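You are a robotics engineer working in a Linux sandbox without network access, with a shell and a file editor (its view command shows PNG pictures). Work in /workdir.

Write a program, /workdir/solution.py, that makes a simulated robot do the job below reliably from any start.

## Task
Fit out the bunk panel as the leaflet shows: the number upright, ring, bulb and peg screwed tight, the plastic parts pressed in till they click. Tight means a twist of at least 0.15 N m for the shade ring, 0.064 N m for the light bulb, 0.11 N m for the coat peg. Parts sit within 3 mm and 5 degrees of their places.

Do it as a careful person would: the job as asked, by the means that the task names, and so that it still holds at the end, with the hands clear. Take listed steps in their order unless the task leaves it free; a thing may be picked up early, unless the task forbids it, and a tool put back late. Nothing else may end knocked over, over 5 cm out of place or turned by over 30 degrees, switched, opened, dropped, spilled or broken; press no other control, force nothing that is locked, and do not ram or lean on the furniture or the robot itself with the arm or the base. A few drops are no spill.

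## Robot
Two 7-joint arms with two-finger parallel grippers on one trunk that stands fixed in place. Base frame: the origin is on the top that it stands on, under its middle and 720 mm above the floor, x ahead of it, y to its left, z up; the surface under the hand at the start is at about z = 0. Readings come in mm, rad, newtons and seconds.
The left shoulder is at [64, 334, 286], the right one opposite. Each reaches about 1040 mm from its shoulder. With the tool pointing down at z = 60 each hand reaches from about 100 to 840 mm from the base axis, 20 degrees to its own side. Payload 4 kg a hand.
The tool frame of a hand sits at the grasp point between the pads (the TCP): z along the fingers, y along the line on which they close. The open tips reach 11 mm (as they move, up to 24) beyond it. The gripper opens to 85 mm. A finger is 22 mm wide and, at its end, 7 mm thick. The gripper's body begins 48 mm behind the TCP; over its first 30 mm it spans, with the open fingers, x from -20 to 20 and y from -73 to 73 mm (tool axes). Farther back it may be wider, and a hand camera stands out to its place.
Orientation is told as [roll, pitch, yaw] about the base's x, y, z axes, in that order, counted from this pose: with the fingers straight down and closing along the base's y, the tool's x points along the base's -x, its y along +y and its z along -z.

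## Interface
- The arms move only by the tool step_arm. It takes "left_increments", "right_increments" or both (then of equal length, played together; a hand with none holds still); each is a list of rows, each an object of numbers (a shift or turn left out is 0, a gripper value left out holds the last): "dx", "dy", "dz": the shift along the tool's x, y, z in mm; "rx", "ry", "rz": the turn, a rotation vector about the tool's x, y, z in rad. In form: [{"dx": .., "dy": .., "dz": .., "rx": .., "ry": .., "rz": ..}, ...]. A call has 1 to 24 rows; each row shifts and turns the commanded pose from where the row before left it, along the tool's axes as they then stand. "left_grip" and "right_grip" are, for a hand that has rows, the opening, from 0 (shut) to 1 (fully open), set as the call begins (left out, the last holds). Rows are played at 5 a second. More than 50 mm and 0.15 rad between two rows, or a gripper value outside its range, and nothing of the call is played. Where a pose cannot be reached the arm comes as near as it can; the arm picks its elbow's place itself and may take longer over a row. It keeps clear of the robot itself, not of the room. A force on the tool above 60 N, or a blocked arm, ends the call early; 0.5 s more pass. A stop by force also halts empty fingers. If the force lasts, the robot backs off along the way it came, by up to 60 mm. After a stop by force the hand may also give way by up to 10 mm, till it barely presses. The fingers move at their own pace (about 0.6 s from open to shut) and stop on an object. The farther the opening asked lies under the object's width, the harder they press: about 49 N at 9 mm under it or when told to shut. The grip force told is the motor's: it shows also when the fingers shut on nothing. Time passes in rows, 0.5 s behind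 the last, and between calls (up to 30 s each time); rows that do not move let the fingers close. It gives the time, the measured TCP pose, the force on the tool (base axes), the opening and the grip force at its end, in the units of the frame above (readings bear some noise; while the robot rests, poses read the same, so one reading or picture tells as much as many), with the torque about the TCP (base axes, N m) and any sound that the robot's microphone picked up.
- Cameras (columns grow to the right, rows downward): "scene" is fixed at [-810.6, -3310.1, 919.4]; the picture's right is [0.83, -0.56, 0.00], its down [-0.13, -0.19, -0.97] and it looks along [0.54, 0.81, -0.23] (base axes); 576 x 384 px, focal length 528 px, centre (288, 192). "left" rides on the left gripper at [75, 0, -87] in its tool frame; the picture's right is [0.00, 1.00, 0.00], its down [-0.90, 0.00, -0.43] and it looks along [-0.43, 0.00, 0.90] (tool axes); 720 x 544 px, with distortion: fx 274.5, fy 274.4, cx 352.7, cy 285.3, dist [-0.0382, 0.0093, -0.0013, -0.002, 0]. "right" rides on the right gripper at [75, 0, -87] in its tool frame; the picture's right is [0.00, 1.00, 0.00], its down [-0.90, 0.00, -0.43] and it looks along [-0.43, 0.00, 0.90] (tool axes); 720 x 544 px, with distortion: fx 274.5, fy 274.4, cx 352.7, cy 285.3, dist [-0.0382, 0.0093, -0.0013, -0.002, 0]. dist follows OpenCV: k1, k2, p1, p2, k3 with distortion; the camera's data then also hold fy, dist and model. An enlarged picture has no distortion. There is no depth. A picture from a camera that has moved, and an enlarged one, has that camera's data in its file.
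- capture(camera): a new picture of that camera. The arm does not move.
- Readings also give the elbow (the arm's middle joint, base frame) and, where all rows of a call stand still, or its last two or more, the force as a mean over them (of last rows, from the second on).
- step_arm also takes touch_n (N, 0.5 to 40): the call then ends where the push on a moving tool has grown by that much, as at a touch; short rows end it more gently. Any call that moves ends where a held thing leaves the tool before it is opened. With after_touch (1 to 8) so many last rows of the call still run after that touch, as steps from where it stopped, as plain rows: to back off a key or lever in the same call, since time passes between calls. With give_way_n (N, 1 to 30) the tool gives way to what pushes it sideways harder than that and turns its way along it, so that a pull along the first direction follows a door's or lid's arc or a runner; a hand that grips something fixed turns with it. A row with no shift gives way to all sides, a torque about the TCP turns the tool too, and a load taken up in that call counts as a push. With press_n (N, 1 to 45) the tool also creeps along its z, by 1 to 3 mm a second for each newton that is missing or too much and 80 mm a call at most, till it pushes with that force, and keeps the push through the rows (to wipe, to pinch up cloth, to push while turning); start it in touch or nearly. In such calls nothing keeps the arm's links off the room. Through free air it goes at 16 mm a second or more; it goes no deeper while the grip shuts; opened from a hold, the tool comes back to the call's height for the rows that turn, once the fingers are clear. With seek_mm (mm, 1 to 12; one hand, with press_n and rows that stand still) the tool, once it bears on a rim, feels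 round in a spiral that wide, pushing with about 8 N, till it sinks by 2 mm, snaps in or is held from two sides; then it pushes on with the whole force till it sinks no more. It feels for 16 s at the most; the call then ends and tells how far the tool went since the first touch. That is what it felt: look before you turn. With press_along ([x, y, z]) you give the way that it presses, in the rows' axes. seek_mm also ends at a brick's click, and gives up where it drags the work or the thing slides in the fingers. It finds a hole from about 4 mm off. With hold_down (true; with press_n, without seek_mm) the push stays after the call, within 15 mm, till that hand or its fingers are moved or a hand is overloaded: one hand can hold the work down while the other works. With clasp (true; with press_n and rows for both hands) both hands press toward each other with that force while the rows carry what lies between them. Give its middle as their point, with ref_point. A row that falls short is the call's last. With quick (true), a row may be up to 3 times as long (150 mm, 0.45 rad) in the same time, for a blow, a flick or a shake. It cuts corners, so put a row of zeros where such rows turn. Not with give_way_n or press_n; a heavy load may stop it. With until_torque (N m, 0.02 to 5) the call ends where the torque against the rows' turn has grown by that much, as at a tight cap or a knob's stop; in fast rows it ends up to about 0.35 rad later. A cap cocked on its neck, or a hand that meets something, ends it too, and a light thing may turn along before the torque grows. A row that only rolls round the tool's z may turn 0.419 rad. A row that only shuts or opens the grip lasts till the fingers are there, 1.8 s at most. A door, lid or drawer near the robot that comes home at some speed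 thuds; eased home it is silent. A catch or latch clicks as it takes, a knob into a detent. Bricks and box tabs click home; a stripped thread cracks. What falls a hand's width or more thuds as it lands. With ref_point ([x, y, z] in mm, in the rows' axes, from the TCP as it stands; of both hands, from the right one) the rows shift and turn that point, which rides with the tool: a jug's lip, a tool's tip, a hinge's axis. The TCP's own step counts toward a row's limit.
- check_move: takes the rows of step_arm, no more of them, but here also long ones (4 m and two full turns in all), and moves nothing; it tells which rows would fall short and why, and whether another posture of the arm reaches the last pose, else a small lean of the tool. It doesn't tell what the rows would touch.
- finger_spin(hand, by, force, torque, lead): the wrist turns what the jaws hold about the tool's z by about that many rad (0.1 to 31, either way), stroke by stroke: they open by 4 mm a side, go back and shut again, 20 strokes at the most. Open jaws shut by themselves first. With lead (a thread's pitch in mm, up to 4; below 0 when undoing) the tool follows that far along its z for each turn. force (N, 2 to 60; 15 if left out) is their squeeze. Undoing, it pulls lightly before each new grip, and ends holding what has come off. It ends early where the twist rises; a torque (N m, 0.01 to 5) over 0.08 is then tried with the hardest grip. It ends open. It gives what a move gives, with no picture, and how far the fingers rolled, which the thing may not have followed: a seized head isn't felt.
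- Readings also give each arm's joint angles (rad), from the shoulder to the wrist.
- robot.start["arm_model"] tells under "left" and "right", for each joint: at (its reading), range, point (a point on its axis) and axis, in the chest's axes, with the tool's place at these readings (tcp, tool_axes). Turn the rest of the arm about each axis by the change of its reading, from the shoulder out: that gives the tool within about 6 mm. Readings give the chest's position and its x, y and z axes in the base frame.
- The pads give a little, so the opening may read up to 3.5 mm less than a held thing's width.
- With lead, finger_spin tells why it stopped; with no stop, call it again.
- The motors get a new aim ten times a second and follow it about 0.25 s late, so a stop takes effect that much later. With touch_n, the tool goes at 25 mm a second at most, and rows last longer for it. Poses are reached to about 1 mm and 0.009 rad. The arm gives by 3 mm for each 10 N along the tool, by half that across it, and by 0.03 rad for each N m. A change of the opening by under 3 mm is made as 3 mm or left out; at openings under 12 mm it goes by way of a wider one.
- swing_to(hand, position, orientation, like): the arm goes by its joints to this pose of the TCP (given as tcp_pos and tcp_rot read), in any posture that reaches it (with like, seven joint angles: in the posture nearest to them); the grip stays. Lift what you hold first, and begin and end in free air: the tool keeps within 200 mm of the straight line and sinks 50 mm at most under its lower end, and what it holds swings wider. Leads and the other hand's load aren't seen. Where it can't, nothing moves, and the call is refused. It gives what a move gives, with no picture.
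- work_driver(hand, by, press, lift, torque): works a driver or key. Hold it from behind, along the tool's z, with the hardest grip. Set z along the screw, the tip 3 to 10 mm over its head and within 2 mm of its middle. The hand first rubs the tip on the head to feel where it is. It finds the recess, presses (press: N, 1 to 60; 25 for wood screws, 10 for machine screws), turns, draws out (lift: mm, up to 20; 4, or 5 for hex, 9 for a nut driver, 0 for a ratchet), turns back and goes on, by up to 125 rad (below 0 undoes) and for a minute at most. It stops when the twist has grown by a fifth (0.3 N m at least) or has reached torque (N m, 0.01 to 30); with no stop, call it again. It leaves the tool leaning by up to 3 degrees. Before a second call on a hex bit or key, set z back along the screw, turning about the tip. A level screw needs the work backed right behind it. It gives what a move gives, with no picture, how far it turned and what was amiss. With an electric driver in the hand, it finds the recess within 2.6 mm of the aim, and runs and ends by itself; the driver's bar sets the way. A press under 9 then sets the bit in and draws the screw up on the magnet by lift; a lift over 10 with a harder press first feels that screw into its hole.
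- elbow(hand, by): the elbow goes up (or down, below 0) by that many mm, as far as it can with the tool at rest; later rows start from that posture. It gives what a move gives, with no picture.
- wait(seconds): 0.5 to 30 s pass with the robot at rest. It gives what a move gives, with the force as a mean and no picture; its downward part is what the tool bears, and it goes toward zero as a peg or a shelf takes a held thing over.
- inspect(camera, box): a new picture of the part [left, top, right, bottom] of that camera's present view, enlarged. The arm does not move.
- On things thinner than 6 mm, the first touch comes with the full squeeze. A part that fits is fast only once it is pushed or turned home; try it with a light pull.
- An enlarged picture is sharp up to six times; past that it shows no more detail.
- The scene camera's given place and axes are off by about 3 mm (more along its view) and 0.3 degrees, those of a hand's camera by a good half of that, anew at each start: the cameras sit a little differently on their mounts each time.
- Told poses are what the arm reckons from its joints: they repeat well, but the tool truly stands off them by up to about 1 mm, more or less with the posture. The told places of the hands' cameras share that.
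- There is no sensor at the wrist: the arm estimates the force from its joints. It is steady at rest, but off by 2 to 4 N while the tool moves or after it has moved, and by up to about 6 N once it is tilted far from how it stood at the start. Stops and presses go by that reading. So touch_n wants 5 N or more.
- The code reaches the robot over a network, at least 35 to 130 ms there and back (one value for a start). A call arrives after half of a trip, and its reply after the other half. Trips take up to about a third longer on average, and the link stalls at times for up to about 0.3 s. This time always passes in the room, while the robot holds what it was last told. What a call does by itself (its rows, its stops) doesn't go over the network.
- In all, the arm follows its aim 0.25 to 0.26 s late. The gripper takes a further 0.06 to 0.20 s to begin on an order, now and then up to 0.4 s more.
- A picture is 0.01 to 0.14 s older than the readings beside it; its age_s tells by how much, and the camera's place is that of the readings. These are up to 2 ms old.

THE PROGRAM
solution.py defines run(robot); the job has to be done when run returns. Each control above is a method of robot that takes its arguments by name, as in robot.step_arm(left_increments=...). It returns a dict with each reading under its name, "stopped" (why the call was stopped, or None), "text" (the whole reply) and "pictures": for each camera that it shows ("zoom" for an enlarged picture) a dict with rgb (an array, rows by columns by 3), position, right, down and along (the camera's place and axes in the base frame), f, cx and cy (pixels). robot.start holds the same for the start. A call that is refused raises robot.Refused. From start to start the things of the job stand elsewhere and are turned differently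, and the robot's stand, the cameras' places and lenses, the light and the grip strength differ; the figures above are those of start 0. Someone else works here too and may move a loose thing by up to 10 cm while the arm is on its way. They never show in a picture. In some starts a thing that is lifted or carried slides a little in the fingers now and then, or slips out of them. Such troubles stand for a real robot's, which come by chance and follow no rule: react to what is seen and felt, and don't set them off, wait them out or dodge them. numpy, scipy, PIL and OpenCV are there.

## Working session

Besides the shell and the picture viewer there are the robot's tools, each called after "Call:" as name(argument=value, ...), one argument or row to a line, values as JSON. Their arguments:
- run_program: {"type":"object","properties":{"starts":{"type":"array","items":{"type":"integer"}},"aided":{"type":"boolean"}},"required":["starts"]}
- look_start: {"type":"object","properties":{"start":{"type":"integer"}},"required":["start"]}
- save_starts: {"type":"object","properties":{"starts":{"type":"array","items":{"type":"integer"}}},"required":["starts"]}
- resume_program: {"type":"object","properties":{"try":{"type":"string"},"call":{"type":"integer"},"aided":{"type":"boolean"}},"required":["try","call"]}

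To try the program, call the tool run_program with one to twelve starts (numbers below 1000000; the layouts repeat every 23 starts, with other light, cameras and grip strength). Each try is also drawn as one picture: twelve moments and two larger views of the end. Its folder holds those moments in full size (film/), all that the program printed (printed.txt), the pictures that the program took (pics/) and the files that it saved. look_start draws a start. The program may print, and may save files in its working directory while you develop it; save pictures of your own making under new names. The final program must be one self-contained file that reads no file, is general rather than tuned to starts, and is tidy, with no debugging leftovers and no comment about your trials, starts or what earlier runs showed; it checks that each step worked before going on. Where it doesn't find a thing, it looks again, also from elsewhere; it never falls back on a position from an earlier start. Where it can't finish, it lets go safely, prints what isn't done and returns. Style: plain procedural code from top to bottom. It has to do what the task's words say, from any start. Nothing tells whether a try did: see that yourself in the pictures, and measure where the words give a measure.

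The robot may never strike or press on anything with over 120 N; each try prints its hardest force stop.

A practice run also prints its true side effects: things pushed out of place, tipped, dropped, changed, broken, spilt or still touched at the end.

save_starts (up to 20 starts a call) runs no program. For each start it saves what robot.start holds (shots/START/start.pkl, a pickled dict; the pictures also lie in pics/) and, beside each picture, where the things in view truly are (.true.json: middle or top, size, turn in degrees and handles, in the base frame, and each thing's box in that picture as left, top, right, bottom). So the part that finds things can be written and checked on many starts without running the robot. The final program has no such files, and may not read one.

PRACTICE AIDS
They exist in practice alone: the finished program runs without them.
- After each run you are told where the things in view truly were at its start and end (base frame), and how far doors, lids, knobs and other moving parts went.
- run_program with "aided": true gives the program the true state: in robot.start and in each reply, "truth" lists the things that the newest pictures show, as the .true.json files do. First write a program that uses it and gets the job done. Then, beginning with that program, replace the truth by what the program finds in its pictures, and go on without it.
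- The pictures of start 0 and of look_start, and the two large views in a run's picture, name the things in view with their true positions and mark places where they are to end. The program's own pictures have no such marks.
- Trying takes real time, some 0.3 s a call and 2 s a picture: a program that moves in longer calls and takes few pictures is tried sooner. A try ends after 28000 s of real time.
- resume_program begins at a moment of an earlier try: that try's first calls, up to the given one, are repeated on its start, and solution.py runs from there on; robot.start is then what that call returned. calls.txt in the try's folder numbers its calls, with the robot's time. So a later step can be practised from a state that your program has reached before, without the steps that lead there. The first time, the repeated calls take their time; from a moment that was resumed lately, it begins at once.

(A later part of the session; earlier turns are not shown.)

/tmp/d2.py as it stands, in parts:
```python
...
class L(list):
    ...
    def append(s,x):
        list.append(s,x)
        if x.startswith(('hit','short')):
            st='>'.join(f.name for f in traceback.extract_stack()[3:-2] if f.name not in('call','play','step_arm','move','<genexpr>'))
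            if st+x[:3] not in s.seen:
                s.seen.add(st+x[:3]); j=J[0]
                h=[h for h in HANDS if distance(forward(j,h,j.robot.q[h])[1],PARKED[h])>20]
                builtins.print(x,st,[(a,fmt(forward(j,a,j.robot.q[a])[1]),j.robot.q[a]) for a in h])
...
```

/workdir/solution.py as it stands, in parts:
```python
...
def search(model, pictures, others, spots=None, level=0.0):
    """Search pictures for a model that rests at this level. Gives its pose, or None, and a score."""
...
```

Call:
run_program(
  starts=[117,118,119,120,121,122,123,124,125,126,127,128],
)

```text
start 117: the program ran to its end; ended at 1492 s after 636 calls; force stops 0; side effects: none; picture: runs/041_start117/film.png
truly, at the start (base frame, mm): bunk panel middle [241.0, 107.0, 18.0], turned -21.0 degrees; lamp shade middle [380.0, -414.0, 7.0], turned 113.0 degrees; shelf bracket middle [213.0, 517.0, 40.0], turned -86.0 degrees; shelf bracket middle [218.0, 437.0, 40.0], turned -86.0 degrees; phone ledge middle [307.0, 453.0, 38.0], turned -86.0 degrees; lamp holder middle [172.0, -400.0, 24.0], turned -68.0 degrees; shade ring middle [321.0, 650.0, 11.0], turned -2.0 degrees; light bulb middle [266.0, -146.0, 18.0], turned -68.0 degrees; module frame middle [119.0, -127.0, 9.0], turned -62.0 degrees; touch switch module middle [354.0, -181.0, 12.0], turned -179.0 degrees; wide port module middle [509.0, -77.0, 12.0], turned 31.0 degrees; slim port module middle [527.0, -232.0, 12.0], turned -63.0 degrees; cover plate middle [245.0, -270.0, 6.0], turned 87.0 degrees; coat peg middle [43.0, 420.0, 14.0], turned 78.0 degrees; leaflet middle [562.0, 179.0, 133.0], turned -86.0 degrees; bulb stand middle [375.0, -107.0, 11.0], turned -90.0 degrees
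truly, at the end (base frame, mm): bunk panel middle [240.0, 107.0, 18.0], turned -20.0 degrees; lamp shade middle [164.0, 184.0, 39.0], turned -147.0 degrees; shelf bracket middle [142.0, 88.0, 45.0], turned -20.0 degrees; shelf bracket middle [301.0, 29.0, 45.0], turned -20.0 degrees; phone ledge middle [227.0, 74.0, 58.0], turned -20.0 degrees; lamp holder middle [164.0, 184.0, 34.0], turned -20.0 degrees; shade ring middle [164.0, 184.0, 45.0], turned 9.0 degrees; light bulb middle [164.0, 184.0, 76.0], turned -79.0 degrees; module frame middle [324.0, 127.0, 19.0], turned -20.0 degrees; touch switch module middle [297.0, 137.0, 29.0], turned -20.0 degrees; wide port module middle [324.0, 127.0, 29.0], turned -20.0 degrees; slim port module middle [351.0, 117.0, 29.0], turned 160.0 degrees; cover plate middle [324.0, 127.0, 33.0], turned 160.0 degrees; bed number tile middle [231.0, 164.0, 24.0], turned -20.0 degrees; coat peg middle [213.0, 34.0, 44.0], turned -128.0 degrees; slotted block middle [258.0, 450.0, 9.0], turned -86.0 degrees
All parts are fitted.

start 118: the program ran to its end; ended at 1475 s after 642 calls; force stops 0; side effects: none; picture: runs/041_start118/film.png
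truly, at the start (base frame, mm): bunk panel middle [295.0, 200.0, 18.0], turned -90.0 degrees; lamp shade middle [406.0, -305.0, 7.0], turned -67.0 degrees; shelf bracket middle [181.0, 574.0, 40.0], turned -80.0 degrees; shelf bracket middle [194.0, 495.0, 40.0], turned -80.0 degrees; phone ledge middle [281.0, 521.0, 38.0], turned -80.0 degrees; lamp holder middle [501.0, -215.0, 24.0], turned 163.0 degrees; shade ring middle [517.0, 590.0, 11.0], turned -102.0 degrees; light bulb middle [115.0, 125.0, 18.0], turned -88.0 degrees; module frame middle [164.0, -27.0, 9.0], turned 59.0 degrees; touch switch module middle [256.0, 7.0, 12.0], turned 55.0 degrees; wide port module middle [561.0, -89.0, 12.0], turned -28.0 degrees; slim port module middle [303.0, -112.0, 12.0], turned -34.0 degrees; cover plate middle [97.0, -172.0, 6.0], turned 46.0 degrees; bed number tile middle [323.0, -195.0, 12.0], turned 21.0 degrees; coat peg middle [462.0, 461.0, 14.0], turned 164.0 degrees; slotted block middle [232.0, 512.0, 9.0], turned -80.0 degrees
truly, at the end (base frame, mm): bunk panel middle [295.0, 199.0, 18.0], turned -90.0 degrees; lamp shade middle [341.0, 297.0, 39.0], turned -15.0 degrees; shelf bracket middle [243.0, 284.0, 45.0], turned -90.0 degrees; shelf bracket middle [243.0, 114.0, 45.0], turned -90.0 degrees; phone ledge middle [259.0, 199.0, 58.0], turned -90.0 degrees; lamp holder middle [341.0, 297.0, 34.0], turned 180.0 degrees; shade ring middle [341.0, 297.0, 45.0], turned -145.0 degrees; light bulb middle [341.0, 297.0, 76.0], turned -79.0 degrees; module frame middle [343.0, 127.0, 19.0], turned -90.0 degrees; touch switch module middle [343.0, 156.0, 29.0], turned -90.0 degrees; wide port module middle [343.0, 127.0, 29.0], turned -90.0 degrees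; slim port module middle [343.0, 98.0, 29.0], turned -90.0 degrees; cover plate middle [343.0, 127.0, 33.0], turned 90.0 degrees; bed number tile middle [345.0, 227.0, 24.0], turned -89.0 degrees; coat peg middle [217.0, 199.0, 44.0], turned 21.0 degrees; slotted block middle [232.0, 512.0, 9.0], turned -80.0 degrees
All parts are fitted.

start 119: the program ran to its end; ended at 1473 s after 668 calls; force stops 0; side effects: none; picture: runs/041_start119/film.png
truly, at the start (base frame, mm): bunk panel middle [273.0, 123.0, 18.0], turned -2.0 degrees; lamp shade middle [533.0, -315.0, 7.0], turned 118.0 degrees; shelf bracket middle [334.0, 472.0, 40.0], turned -106.0 degrees; shelf bracket middle [313.0, 395.0, 40.0], turned -106.0 degrees; phone ledge middle [402.0, 380.0, 38.0], turned -106.0 degrees; lamp holder middle [313.0, -401.0, 24.0], turned -81.0 degrees; shade ring middle [61.0, 493.0, 11.0], turned -168.0 degrees; light bulb middle [291.0, -35.0, 18.0], turned 148.0 degrees; module frame middle [200.0, -172.0, 9.0], turned -131.0 degrees; touch switch module middle [205.0, -35.0, 12.0], turned -2.0 degrees; wide port module middle [446.0, -250.0, 12.0], turned 3.0 degrees; slim port module middle [440.0, -103.0, 12.0], turned 6.0 degrees; cover plate middle [195.0, -338.0, 6.0], turned -49.0 degrees; bed number tile middle [298.0, -189.0, 12.0], turned 177.0 degrees; coat peg middle [138.0, 500.0, 14.0], turned -98.0 degrees; leaflet middle [608.0, 132.0, 133.0], turned -92.0 degrees
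truly, at the end (base frame, mm): bunk panel middle [274.0, 122.0, 18.0], turned -2.0 degrees; lamp shade middle [178.0, 172.0, 39.0], turned -169.0 degrees; shelf bracket middle [186.0, 73.0, 45.0], turned -2.0 degrees; shelf bracket middle [356.0, 67.0, 45.0], turned -2.0 degrees; phone ledge middle [272.0, 86.0, 58.0], turned -2.0 degrees; lamp holder middle [177.0, 172.0, 34.0], turned -2.0 degrees; shade ring middle [177.0, 172.0, 45.0], turned -141.0 degrees; light bulb middle [177.0, 172.0, 76.0], turned -62.0 degrees; module frame middle [347.0, 167.0, 19.0], turned -2.0 degrees; touch switch module middle [318.0, 168.0, 29.0], turned -2.0 degrees; wide port module middle [347.0, 167.0, 29.0], turned 178.0 degrees; slim port module middle [376.0, 166.0, 29.0], turned -2.0 degrees; cover plate middle [347.0, 167.0, 33.0], turned -2.0 degrees; bed number tile middle [248.0, 173.0, 24.0], turned -2.0 degrees; coat peg middle [271.0, 44.0, 44.0], turned -122.0 degrees; slotted block middle [353.0, 393.0, 9.0], turned -106.0 degrees
Trying again: the fingers missed the orange module.
All parts are fitted.

start 120: the program ran to its end; ended at 1364 s after 574 calls; force stops 0; side effects: none; picture: runs/041_start120/film.png
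truly, at the start (base frame, mm): bunk panel middle [340.0, 214.0, 18.0], turned -91.0 degrees; lamp shade middle [357.0, -100.0, 7.0], turned 50.0 degrees; shelf bracket middle [278.0, 614.0, 40.0], turned -85.0 degrees; shelf bracket middle [284.0, 534.0, 40.0], turned -85.0 degrees; phone ledge middle [373.0, 551.0, 38.0], turned -85.0 degrees; lamp holder middle [264.0, -308.0, 24.0], turned 118.0 degrees; shade ring middle [435.0, 735.0, 11.0], turned 23.0 degrees; light bulb middle [349.0, -199.0, 18.0], turned 126.0 degrees; module frame middle [119.0, 86.0, 9.0], turned -114.0 degrees; touch switch module middle [280.0, -64.0, 12.0], turned -80.0 degrees; wide port module middle [114.0, -68.0, 12.0], turned -41.0 degrees; slim port module middle [185.0, -103.0, 12.0], turned -156.0 degrees; cover plate middle [71.0, -160.0, 6.0], turned 145.0 degrees; bed number tile middle [343.0, -306.0, 12.0], turned -65.0 degrees; bulb stand middle [375.0, -7.0, 11.0], turned -90.0 degrees; leaflet middle [575.0, 146.0, 133.0], turned -95.0 degrees
truly, at the end (base frame, mm): bunk panel middle [338.0, 215.0, 18.0], turned -90.0 degrees; lamp shade middle [384.0, 312.0, 39.0], turned 114.0 degrees; shelf bracket middle [286.0, 299.0, 45.0], turned -90.0 degrees; shelf bracket middle [286.0, 129.0, 45.0], turned -90.0 degrees; phone ledge middle [302.0, 214.0, 58.0], turned -90.0 degrees; lamp holder middle [384.0, 313.0, 34.0], turned 180.0 degrees; shade ring middle [384.0, 313.0, 45.0], turned -38.0 degrees; light bulb middle [384.0, 313.0, 76.0], turned 74.0 degrees; touch switch module middle [386.0, 172.0, 29.0], turned -90.0 degrees; wide port module middle [386.0, 143.0, 29.0], turned -90.0 degrees; slim port module middle [386.0, 114.0, 29.0], turned -90.0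 degrees; cover plate middle [386.0, 143.0, 33.0], turned -90.0 degrees; bed number tile middle [388.0, 243.0, 24.0], turned -90.0 degrees; coat peg middle [260.0, 215.0, 44.0], turned -84.0 degrees; slotted block middle [323.0, 547.0, 9.0], turned -85.0 degrees
All parts are fitted.

start 121: the program ran to its end; ended at 1473 s after 680 calls; force stops 0; side effects: none; picture: runs/041_start121/film.png
truly, at the start (base frame, mm): bunk panel middle [295.0, -100.0, 18.0], turned -90.0 degrees; lamp shade middle [406.0, -507.0, 7.0], turned -126.0 degrees; shelf bracket middle [209.0, 280.0, 40.0], turned -95.0 degrees; shelf bracket middle [202.0, 200.0, 40.0], turned -95.0 degrees; phone ledge middle [292.0, 202.0, 38.0], turned -95.0 degrees; lamp holder middle [441.0, -190.0, 24.0], turned 7.0 degrees; shade ring middle [146.0, 373.0, 11.0], turned -109.0 degrees; light bulb middle [499.0, -368.0, 18.0], turned 75.0 degrees; module frame middle [95.0, -481.0, 9.0], turned 80.0 degrees; touch switch module middle [198.0, -305.0, 12.0], turned 164.0 degrees; wide port module middle [263.0, -305.0, 15.0], turned -63.0 degrees; slim port module middle [388.0, -406.0, 12.0], turned -96.0 degrees; cover plate middle [211.0, -504.0, 6.0], turned -126.0 degrees; bed number tile middle [59.0, -167.0, 12.0], turned -92.0 degrees; coat peg middle [407.0, 394.0, 14.0], turned -165.0 degrees; leaflet middle [581.0, -23.0, 133.0], turned -91.0 degrees
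truly, at the end (base frame, mm): bunk panel middle [295.0, -99.0, 18.0], turned -91.0 degrees; lamp shade middle [342.0, -2.0, 39.0], turned -44.0 degrees; shelf bracket middle [244.0, -14.0, 45.0], turned -91.0 degrees; shelf bracket middle [241.0, -184.0, 45.0], turned -91.0 degrees; phone ledge middle [259.0, -99.0, 58.0], turned -91.0 degrees; lamp holder middle [342.0, -2.0, 34.0], turned -1.0 degrees; shade ring middle [342.0, -2.0, 45.0], turned -105.0 degrees; light bulb middle [342.0, -2.0, 76.0], turned 53.0 degrees; touch switch module middle [342.0, -143.0, 29.0], turned -91.0 degrees; wide port module middle [342.0, -172.0, 29.0], turned -91.0 degrees; slim port module middle [341.0, -201.0, 29.0], turned -91.0 degrees; cover plate middle [342.0, -172.0, 33.0], turned -90.0 degrees; bed number tile middle [345.0, -72.0, 24.0], turned -91.0 degrees; coat peg middle [217.0, -98.0, 44.0], turned -10.0 degrees; bulb stand middle [374.0, -306.0, 11.0], turned -90.0 degrees
Trying again: no way to take the frame.
Trying again: no way to take the frame.
Trying again: no way to take the frame.
All parts are fitted.

start 122: the program ran to its end; ended at 1393 s after 586 calls; force stops 0; side effects: none; picture: runs/041_start122/film.png
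truly, at the start (base frame, mm): bunk panel middle [301.0, 207.0, 18.0], turned -92.0 degrees; lamp shade middle [515.0, -152.0, 7.0], turned -146.0 degrees; shelf bracket middle [231.0, 577.0, 40.0], turned -89.0 degrees; shelf bracket middle [233.0, 497.0, 40.0], turned -89.0 degrees; phone ledge middle [323.0, 509.0, 38.0], turned -89.0 degrees; lamp holder middle [426.0, -284.0, 24.0], turned -116.0 degrees; shade ring middle [81.0, 569.0, 11.0], turned 166.0 degrees; light bulb middle [124.0, 118.0, 18.0], turned -13.0 degrees; module frame middle [13.0, -146.0, 9.0], turned -80.0 degrees; touch switch module middle [157.0, 15.0, 12.0], turned -93.0 degrees; slim port module middle [136.0, -236.0, 12.0], turned -120.0 degrees; cover plate middle [268.0, -91.0, 6.0], turned 58.0 degrees; bed number tile middle [265.0, -193.0, 12.0], turned -75.0 degrees; coat peg middle [404.0, 517.0, 14.0], turned -155.0 degrees; bulb stand middle [375.0, -7.0, 11.0], turned -90.0 degrees; slotted block middle [273.0, 508.0, 9.0], turned -89.0 degrees
truly, at the end (base frame, mm): bunk panel middle [300.0, 208.0, 18.0], turned -93.0 degrees; lamp shade middle [351.0, 303.0, 39.0], turned -106.0 degrees; shelf bracket middle [252.0, 296.0, 45.0], turned -93.0 degrees; shelf bracket middle [244.0, 126.0, 45.0], turned -93.0 degrees; phone ledge middle [263.0, 210.0, 58.0], turned -93.0 degrees; lamp holder middle [351.0, 304.0, 34.0], turned -93.0 degrees; shade ring middle [351.0, 304.0, 45.0], turned 92.0 degrees; light bulb middle [351.0, 304.0, 76.0], turned 43.0 degrees; module frame middle [344.0, 134.0, 19.0], turned -93.0 degrees; touch switch module middle [346.0, 163.0, 29.0], turned -93.0 degrees; wide port module middle [344.0, 134.0, 29.0], turned -93.0 degrees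; slim port module middle [343.0, 105.0, 29.0], turned 87.0 degrees; cover plate middle [344.0, 134.0, 33.0], turned 87.0 degrees; bed number tile middle [351.0, 234.0, 24.0], turned -93.0 degrees; coat peg middle [222.0, 212.0, 44.0], turned -110.0 degrees; slotted block middle [272.0, 508.0, 9.0], turned -89.0 degrees
All parts are fitted.

start 123: the program ran to its end; ended at 1360 s after 626 calls; force stops 0; side effects: none; picture: runs/041_start123/film.png
truly, at the start (base frame, mm): bunk panel middle [295.0, 100.0, 18.0], turned -90.0 degrees; lamp shade middle [69.0, -156.0, 7.0], turned -142.0 degrees; shelf bracket middle [278.0, 462.0, 40.0], turned -76.0 degrees; shelf bracket middle [296.0, 385.0, 40.0], turned -76.0 degrees; phone ledge middle [382.0, 416.0, 38.0], turned -76.0 degrees; lamp holder middle [470.0, -198.0, 24.0], turned -108.0 degrees; shade ring middle [497.0, 595.0, 11.0], turned -96.0 degrees; light bulb middle [259.0, -126.0, 18.0], turned -120.0 degrees; module frame middle [101.0, 66.0, 9.0], turned 85.0 degrees; touch switch module middle [235.0, -226.0, 12.0], turned -5.0 degrees; wide port module middle [433.0, 34.0, 12.0], turned 104.0 degrees; slim port module middle [154.0, -129.0, 12.0], turned -73.0 degrees; cover plate middle [293.0, -411.0, 6.0], turned 147.0 degrees; bed number tile middle [347.0, -194.0, 12.0], turned -131.0 degrees; coat peg middle [165.0, 437.0, 14.0], turned -137.0 degrees; slotted block middle [333.0, 404.0, 9.0], turned -76.0 degrees
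truly, at the end (base frame, mm): bunk panel middle [295.0, 100.0, 18.0], turned -90.0 degrees; lamp shade middle [341.0, 199.0, 39.0], turned -120.0 degrees; shelf bracket middle [243.0, 186.0, 45.0], turned -90.0 degrees; shelf bracket middle [242.0, 16.0, 45.0], turned -90.0 degrees; phone ledge middle [258.0, 100.0, 58.0], turned -90.0 degrees; lamp holder middle [341.0, 198.0, 34.0], turned -91.0 degrees; shade ring middle [341.0, 198.0, 45.0], turned -162.0 degrees; light bulb middle [341.0, 198.0, 76.0], turned -151.0 degrees; module frame middle [342.0, 28.0, 19.0], turned -90.0 degrees; touch switch module middle [342.0, 57.0, 29.0], turned 90.0 degrees; wide port module middle [342.0, 28.0, 29.0], turned -90.0 degrees; slim port module middle [342.0, -1.0, 29.0], turned 89.0 degrees; cover plate middle [342.0, 28.0, 33.0], turned -90.0 degrees; bed number tile middle [345.0, 128.0, 24.0], turned -91.0 degrees; coat peg middle [217.0, 101.0, 44.0], turned 18.0 degrees; slotted block middle [333.0, 404.0, 9.0], turned -76.0 degrees
All parts are fitted.

start 124: the program ran to its end; ended at 1487 s after 629 calls; force stops 0; side effects: none; picture: runs/041_start124/film.png
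truly, at the start (base frame, mm): bunk panel middle [307.0, 199.0, 18.0], turned -87.0 degrees; lamp shade middle [533.0, -270.0, 7.0], turned 49.0 degrees; shelf bracket middle [154.0, 609.0, 40.0], turned -96.0 degrees; shelf bracket middle [145.0, 530.0, 40.0], turned -96.0 degrees; phone ledge middle [236.0, 530.0, 38.0], turned -96.0 degrees; lamp holder middle [498.0, -68.0, 24.0], turned -124.0 degrees; shade ring middle [492.0, 703.0, 11.0], turned 87.0 degrees; light bulb middle [249.0, -115.0, 18.0], turned 80.0 degrees; module frame middle [56.0, -151.0, 9.0], turned -28.0 degrees; touch switch module middle [106.0, 31.0, 12.0], turned -85.0 degrees; wide port module middle [428.0, -95.0, 12.0], turned 77.0 degrees; slim port module middle [135.0, 175.0, 12.0], turned 128.0 degrees; cover plate middle [271.0, -275.0, 6.0], turned -87.0 degrees; bed number tile middle [391.0, -232.0, 12.0], turned -7.0 degrees; coat peg middle [376.0, 524.0, 14.0], turned -20.0 degrees; bulb stand middle [375.0, -7.0, 11.0], turned -90.0 degrees
truly, at the end (base frame, mm): bunk panel middle [307.0, 200.0, 18.0], turned -88.0 degrees; lamp shade middle [349.0, 300.0, 39.0], turned 100.0 degrees; shelf bracket middle [251.0, 283.0, 45.0], turned -87.0 degrees; shelf bracket middle [259.0, 113.0, 45.0], turned -87.0 degrees; phone ledge middle [271.0, 198.0, 58.0], turned -87.0 degrees; lamp holder middle [349.0, 300.0, 34.0], turned -88.0 degrees; shade ring middle [349.0, 300.0, 45.0], turned 26.0 degrees; light bulb middle [349.0, 300.0, 76.0], turned -32.0 degrees; touch switch module middle [357.0, 159.0, 29.0], turned 93.0 degrees; wide port module middle [358.0, 130.0, 29.0], turned -87.0 degrees; slim port module middle [359.0, 101.0, 29.0], turned 92.0 degrees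; cover plate middle [358.0, 130.0, 33.0], turned -88.0 degrees; bed number tile middle [356.0, 230.0, 24.0], turned -88.0 degrees; coat peg middle [229.0, 197.0, 44.0], turned 43.0 degrees; slotted block middle [186.0, 536.0, 9.0], turned -96.0 degrees
All parts are fitted.

start 125: the program ran to its end; ended at 1335 s after 592 calls; force stops 0; side effects: none; picture: runs/041_start125/film.png
truly, at the start (base frame, mm): bunk panel middle [299.0, -185.0, 18.0], turned -91.0 degrees; lamp shade middle [327.0, -636.0, 7.0], turned -134.0 degrees; shelf bracket middle [162.0, 188.0, 40.0], turned -90.0 degrees; shelf bracket middle [161.0, 108.0, 40.0], turned -90.0 degrees; phone ledge middle [252.0, 117.0, 38.0], turned -90.0 degrees; lamp holder middle [55.0, -430.0, 24.0], turned -20.0 degrees; shade ring middle [311.0, 281.0, 11.0], turned 153.0 degrees; light bulb middle [209.0, -387.0, 18.0], turned 114.0 degrees; module frame middle [449.0, -639.0, 9.0], turned -79.0 degrees; touch switch module middle [472.0, -486.0, 12.0], turned -18.0 degrees; wide port module middle [331.0, -485.0, 12.0], turned -170.0 degrees; cover plate middle [208.0, -614.0, 6.0], turned -94.0 degrees; bed number tile middle [125.0, -593.0, 12.0], turned 19.0 degrees; coat peg middle [351.0, 63.0, 14.0], turned -6.0 degrees; leaflet middle [573.0, -162.0, 133.0], turned -102.0 degrees; slotted block middle [202.0, 118.0, 9.0], turned -90.0 degrees
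truly, at the end (base frame, mm): bunk panel middle [298.0, -184.0, 18.0], turned -91.0 degrees; lamp shade middle [345.0, -87.0, 39.0], turned -59.0 degrees; shelf bracket middle [247.0, -99.0, 45.0], turned -91.0 degrees; shelf bracket middle [245.0, -268.0, 45.0], turned -91.0 degrees; phone ledge middle [262.0, -183.0, 58.0], turned -91.0 degrees; lamp holder middle [345.0, -87.0, 34.0], turned -1.0 degrees; shade ring middle [345.0, -87.0, 45.0], turned 125.0 degrees; light bulb middle [345.0, -87.0, 76.0], turned -101.0 degrees; module frame middle [345.0, -257.0, 19.0], turned -91.0 degrees; touch switch module middle [345.0, -228.0, 29.0], turned 89.0 degrees; wide port module middle [345.0, -257.0, 29.0], turned -91.0 degrees; slim port module middle [345.0, -286.0, 29.0], turned -91.0 degrees; cover plate middle [345.0, -257.0, 33.0], turned -91.0 degrees; bed number tile middle [348.0, -157.0, 24.0], turned -91.0 degrees; coat peg middle [220.0, -184.0, 44.0], turned 122.0 degrees; bulb stand middle [379.0, -410.0, 11.0], turned -90.0 degrees
All parts are fitted.

start 126: the program ran to its end; ended at 1314 s after 577 calls; force stops 0; side effects: none; picture: runs/041_start126/film.png
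truly, at the start (base frame, mm): bunk panel middle [295.0, 200.0, 18.0], turned -90.0 degrees; lamp shade middle [368.0, -160.0, 7.0], turned 62.0 degrees; shelf bracket middle [180.0, 575.0, 40.0], turned -95.0 degrees; shelf bracket middle [172.0, 495.0, 40.0], turned -95.0 degrees; phone ledge middle [263.0, 497.0, 38.0], turned -95.0 degrees; lamp holder middle [184.0, -69.0, 24.0], turned 38.0 degrees; shade ring middle [262.0, 698.0, 11.0], turned -117.0 degrees; light bulb middle [267.0, -21.0, 18.0], turned -90.0 degrees; module frame middle [66.0, 159.0, 9.0], turned -84.0 degrees; touch switch module middle [450.0, 119.0, 12.0], turned 66.0 degrees; wide port module middle [365.0, -78.0, 12.0], turned 112.0 degrees; slim port module middle [441.0, -88.0, 12.0], turned 1.0 degrees; cover plate middle [83.0, -175.0, 6.0], turned -26.0 degrees; bed number tile middle [507.0, -37.0, 12.0], turned 109.0 degrees; coat peg middle [527.0, 631.0, 14.0], turned -168.0 degrees; bulb stand middle [375.0, -7.0, 11.0], turned -90.0 degrees
truly, at the end (base frame, mm): bunk panel middle [294.0, 201.0, 18.0], turned -91.0 degrees; lamp shade middle [340.0, 298.0, 39.0], turned 67.0 degrees; shelf bracket middle [242.0, 286.0, 45.0], turned -91.0 degrees; shelf bracket middle [241.0, 116.0, 45.0], turned -91.0 degrees; phone ledge middle [258.0, 201.0, 58.0], turned -91.0 degrees; lamp holder middle [341.0, 298.0, 34.0], turned 90.0 degrees; shade ring middle [341.0, 298.0, 45.0], turned 165.0 degrees; light bulb middle [341.0, 298.0, 76.0], turned -131.0 degrees; module frame middle [341.0, 128.0, 19.0], turned -91.0 degrees; touch switch module middle [341.0, 157.0, 29.0], turned -91.0 degrees; wide port module middle [341.0, 128.0, 29.0], turned 89.0 degrees; cover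 plate middle [341.0, 128.0, 33.0], turned 90.0 degrees; bed number tile middle [344.0, 228.0, 24.0], turned -91.0 degrees; coat peg middle [216.0, 202.0, 44.0], turned -42.0 degrees; slotted block middle [213.0, 502.0, 9.0], turned -95.0 degrees
All parts are fitted.

start 127: the program ran to its end; ended at 1508 s after 663 calls; force stops 0; side effects: none; picture: runs/041_start127/film.png
truly, at the start (base frame, mm): bunk panel middle [345.0, -95.0, 18.0], turned -92.0 degrees; lamp shade middle [37.0, -430.0, 7.0], turned -179.0 degrees; shelf bracket middle [247.0, 299.0, 40.0], turned -108.0 degrees; shelf bracket middle [222.0, 223.0, 40.0], turned -108.0 degrees; phone ledge middle [311.0, 205.0, 38.0], turned -108.0 degrees; shade ring middle [405.0, 445.0, 11.0], turned -86.0 degrees; light bulb middle [445.0, -315.0, 18.0], turned 74.0 degrees; module frame middle [280.0, -483.0, 9.0], turned -14.0 degrees; touch switch module middle [325.0, -382.0, 12.0], turned -1.0 degrees; wide port module middle [414.0, -437.0, 12.0], turned 4.0 degrees; cover plate middle [239.0, -333.0, 6.0], turned -95.0 degrees; bed number tile middle [327.0, -570.0, 12.0], turned 48.0 degrees; coat peg middle [555.0, 237.0, 14.0], turned -22.0 degrees; leaflet middle [598.0, -144.0, 133.0], turned -89.0 degrees; bulb stand middle [375.0, -307.0, 11.0], turned -90.0 degrees; slotted block middle [263.0, 220.0, 9.0], turned -108.0 degrees
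truly, at the end (base frame, mm): bunk panel middle [344.0, -95.0, 18.0], turned -92.0 degrees; lamp shade middle [393.0, 1.0, 39.0], turned -39.0 degrees; shelf bracket middle [295.0, -8.0, 45.0], turned -92.0 degrees; shelf bracket middle [288.0, -178.0, 45.0], turned -92.0 degrees; phone ledge middle [307.0, -94.0, 58.0], turned -92.0 degrees; lamp holder middle [394.0, 1.0, 34.0], turned 88.0 degrees; shade ring middle [394.0, 1.0, 45.0], turned -154.0 degrees; light bulb middle [394.0, 1.0, 76.0], turned -47.0 degrees; touch switch module middle [390.0, -140.0, 29.0], turned -93.0 degrees; wide port module middle [389.0, -168.0, 30.0], turned 88.0 degrees; slim port module middle [388.0, -198.0, 29.0], turned 88.0 degrees; cover plate middle [389.0, -169.0, 33.0], turned -92.0 degrees; bed number tile middle [395.0, -69.0, 24.0], turned -92.0 degrees; coat peg middle [266.0, -91.0, 44.0], turned 105.0 degrees; bulb stand middle [375.0, -307.0, 11.0], turned -90.0 degrees
All parts are fitted.

start 128: the program ran to its end; ended at 1327 s after 553 calls; force stops 0; side effects: none; picture: runs/041_start128/film.png
truly, at the start (base frame, mm): bunk panel middle [317.0, -202.0, 18.0], turned -91.0 degrees; lamp shade middle [225.0, -422.0, 7.0], turned -150.0 degrees; shelf bracket middle [210.0, 189.0, 40.0], turned -121.0 degrees; shelf bracket middle [170.0, 120.0, 40.0], turned -121.0 degrees; phone ledge middle [252.0, 83.0, 38.0], turned -121.0 degrees; lamp holder middle [406.0, -501.0, 24.0], turned 44.0 degrees; shade ring middle [341.0, 300.0, 11.0], turned 80.0 degrees; light bulb middle [394.0, -412.0, 42.0], turned -104.0 degrees; module frame middle [104.0, -447.0, 9.0], turned -164.0 degrees; touch switch module middle [489.0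, -562.0, 12.0], turned 5.0 degrees; slim port module middle [22.0, -533.0, 12.0], turned 156.0 degrees; cover plate middle [399.0, -689.0, 6.0], turned -171.0 degrees; bed number tile middle [212.0, -677.0, 12.0], turned 176.0 degrees; coat peg middle [412.0, 190.0, 14.0], turned -38.0 degrees; leaflet middle [559.0, -171.0, 133.0], turned -97.0 degrees; bulb stand middle [394.0, -412.0, 11.0], turned -104.0 degrees
truly, at the end (base frame, mm): bunk panel middle [316.0, -202.0, 18.0], turned -90.0 degrees; lamp shade middle [362.0, -104.0, 39.0], turned -60.0 degrees; shelf bracket middle [264.0, -116.0, 45.0], turned -90.0 degrees; shelf bracket middle [263.0, -286.0, 45.0], turned -90.0 degrees; phone ledge middle [279.0, -201.0, 58.0], turned -90.0 degrees; lamp holder middle [363.0, -104.0, 34.0], turned 89.0 degrees; shade ring middle [363.0, -104.0, 45.0], turned 41.0 degrees; light bulb middle [363.0, -104.0, 76.0], turned -54.0 degrees; module frame middle [363.0, -274.0, 19.0], turned -90.0 degrees; touch switch module middle [364.0, -245.0, 29.0], turned -91.0 degrees; wide port module middle [363.0, -274.0, 29.0], turned 90.0 degrees; slim port module middle [363.0, -303.0, 29.0], turned -90.0 degrees; cover plate middle [363.0, -274.0, 33.0], turned -91.0 degrees; bed number tile middle [366.0, -174.0, 24.0], turned -90.0 degrees; coat peg middle [238.0, -201.0, 44.0], turned 144.0 degrees; bulb stand middle [393.0, -412.0, 11.0], turned -104.0 degrees
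Trying again: the right arm did not get through (stopped in row 7 (right hand): the held thing left the tool; the commanded pose is now the measured one).
All parts are fitted.
```

```bash
cd /workdir; cmp solution.py runs/041_start128/solution.py && echo "same file as was run"; cat src/*.py | cmp - solution.py && echo clean; grep -h "finger_spin" runs/041_start128/calls.txt | cut -c1-250; python3 - <<'EOF'
import cv2,glob,numpy as np,re
ims=[]
for s in range(117,129):
    f=sorted(glob.glob('runs/041_start%d/pics/*_zoom.png'%s),key=lambda p:int(re.search(r'/(\d+)_zoom',p)[1]))
    im=cv2.resize(cv2.imread(f[-1]),(480,363)); cv2.putText(im,str(s),(8,26),0,0.8,(0,0,255),2); ims.append(im)
cv2.imwrite('/tmp/ends.png',np.vstack([np.hstack(ims[i:i+4]) for i in (0,4,8)]))
EOF
```

```text
same file as was run
clean
119 324.2 s finger_spin
120 350.4 s finger_spin
142 449.2 s finger_spin
143 475.3 s finger_spin
450 1102.7 s finger_spin
451 1155.9 s finger_spin
```

View /tmp/ends.png

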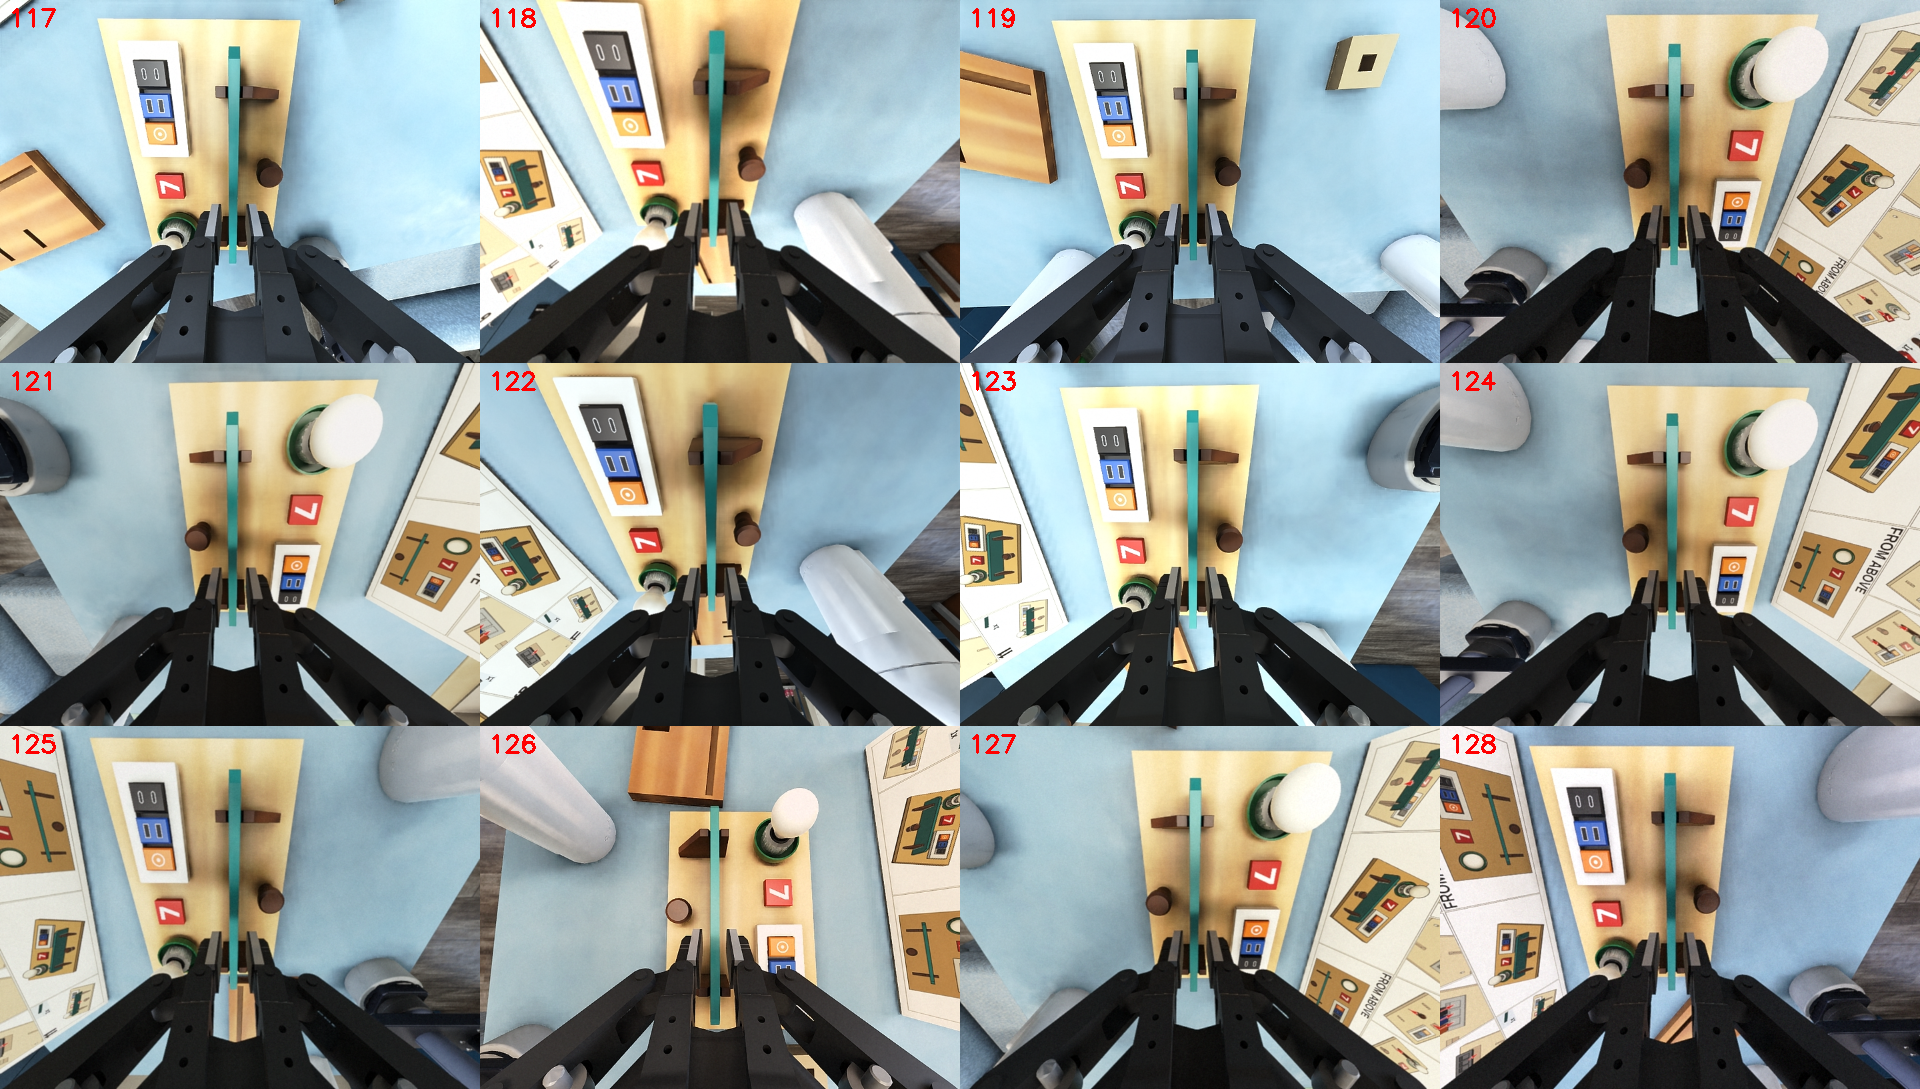

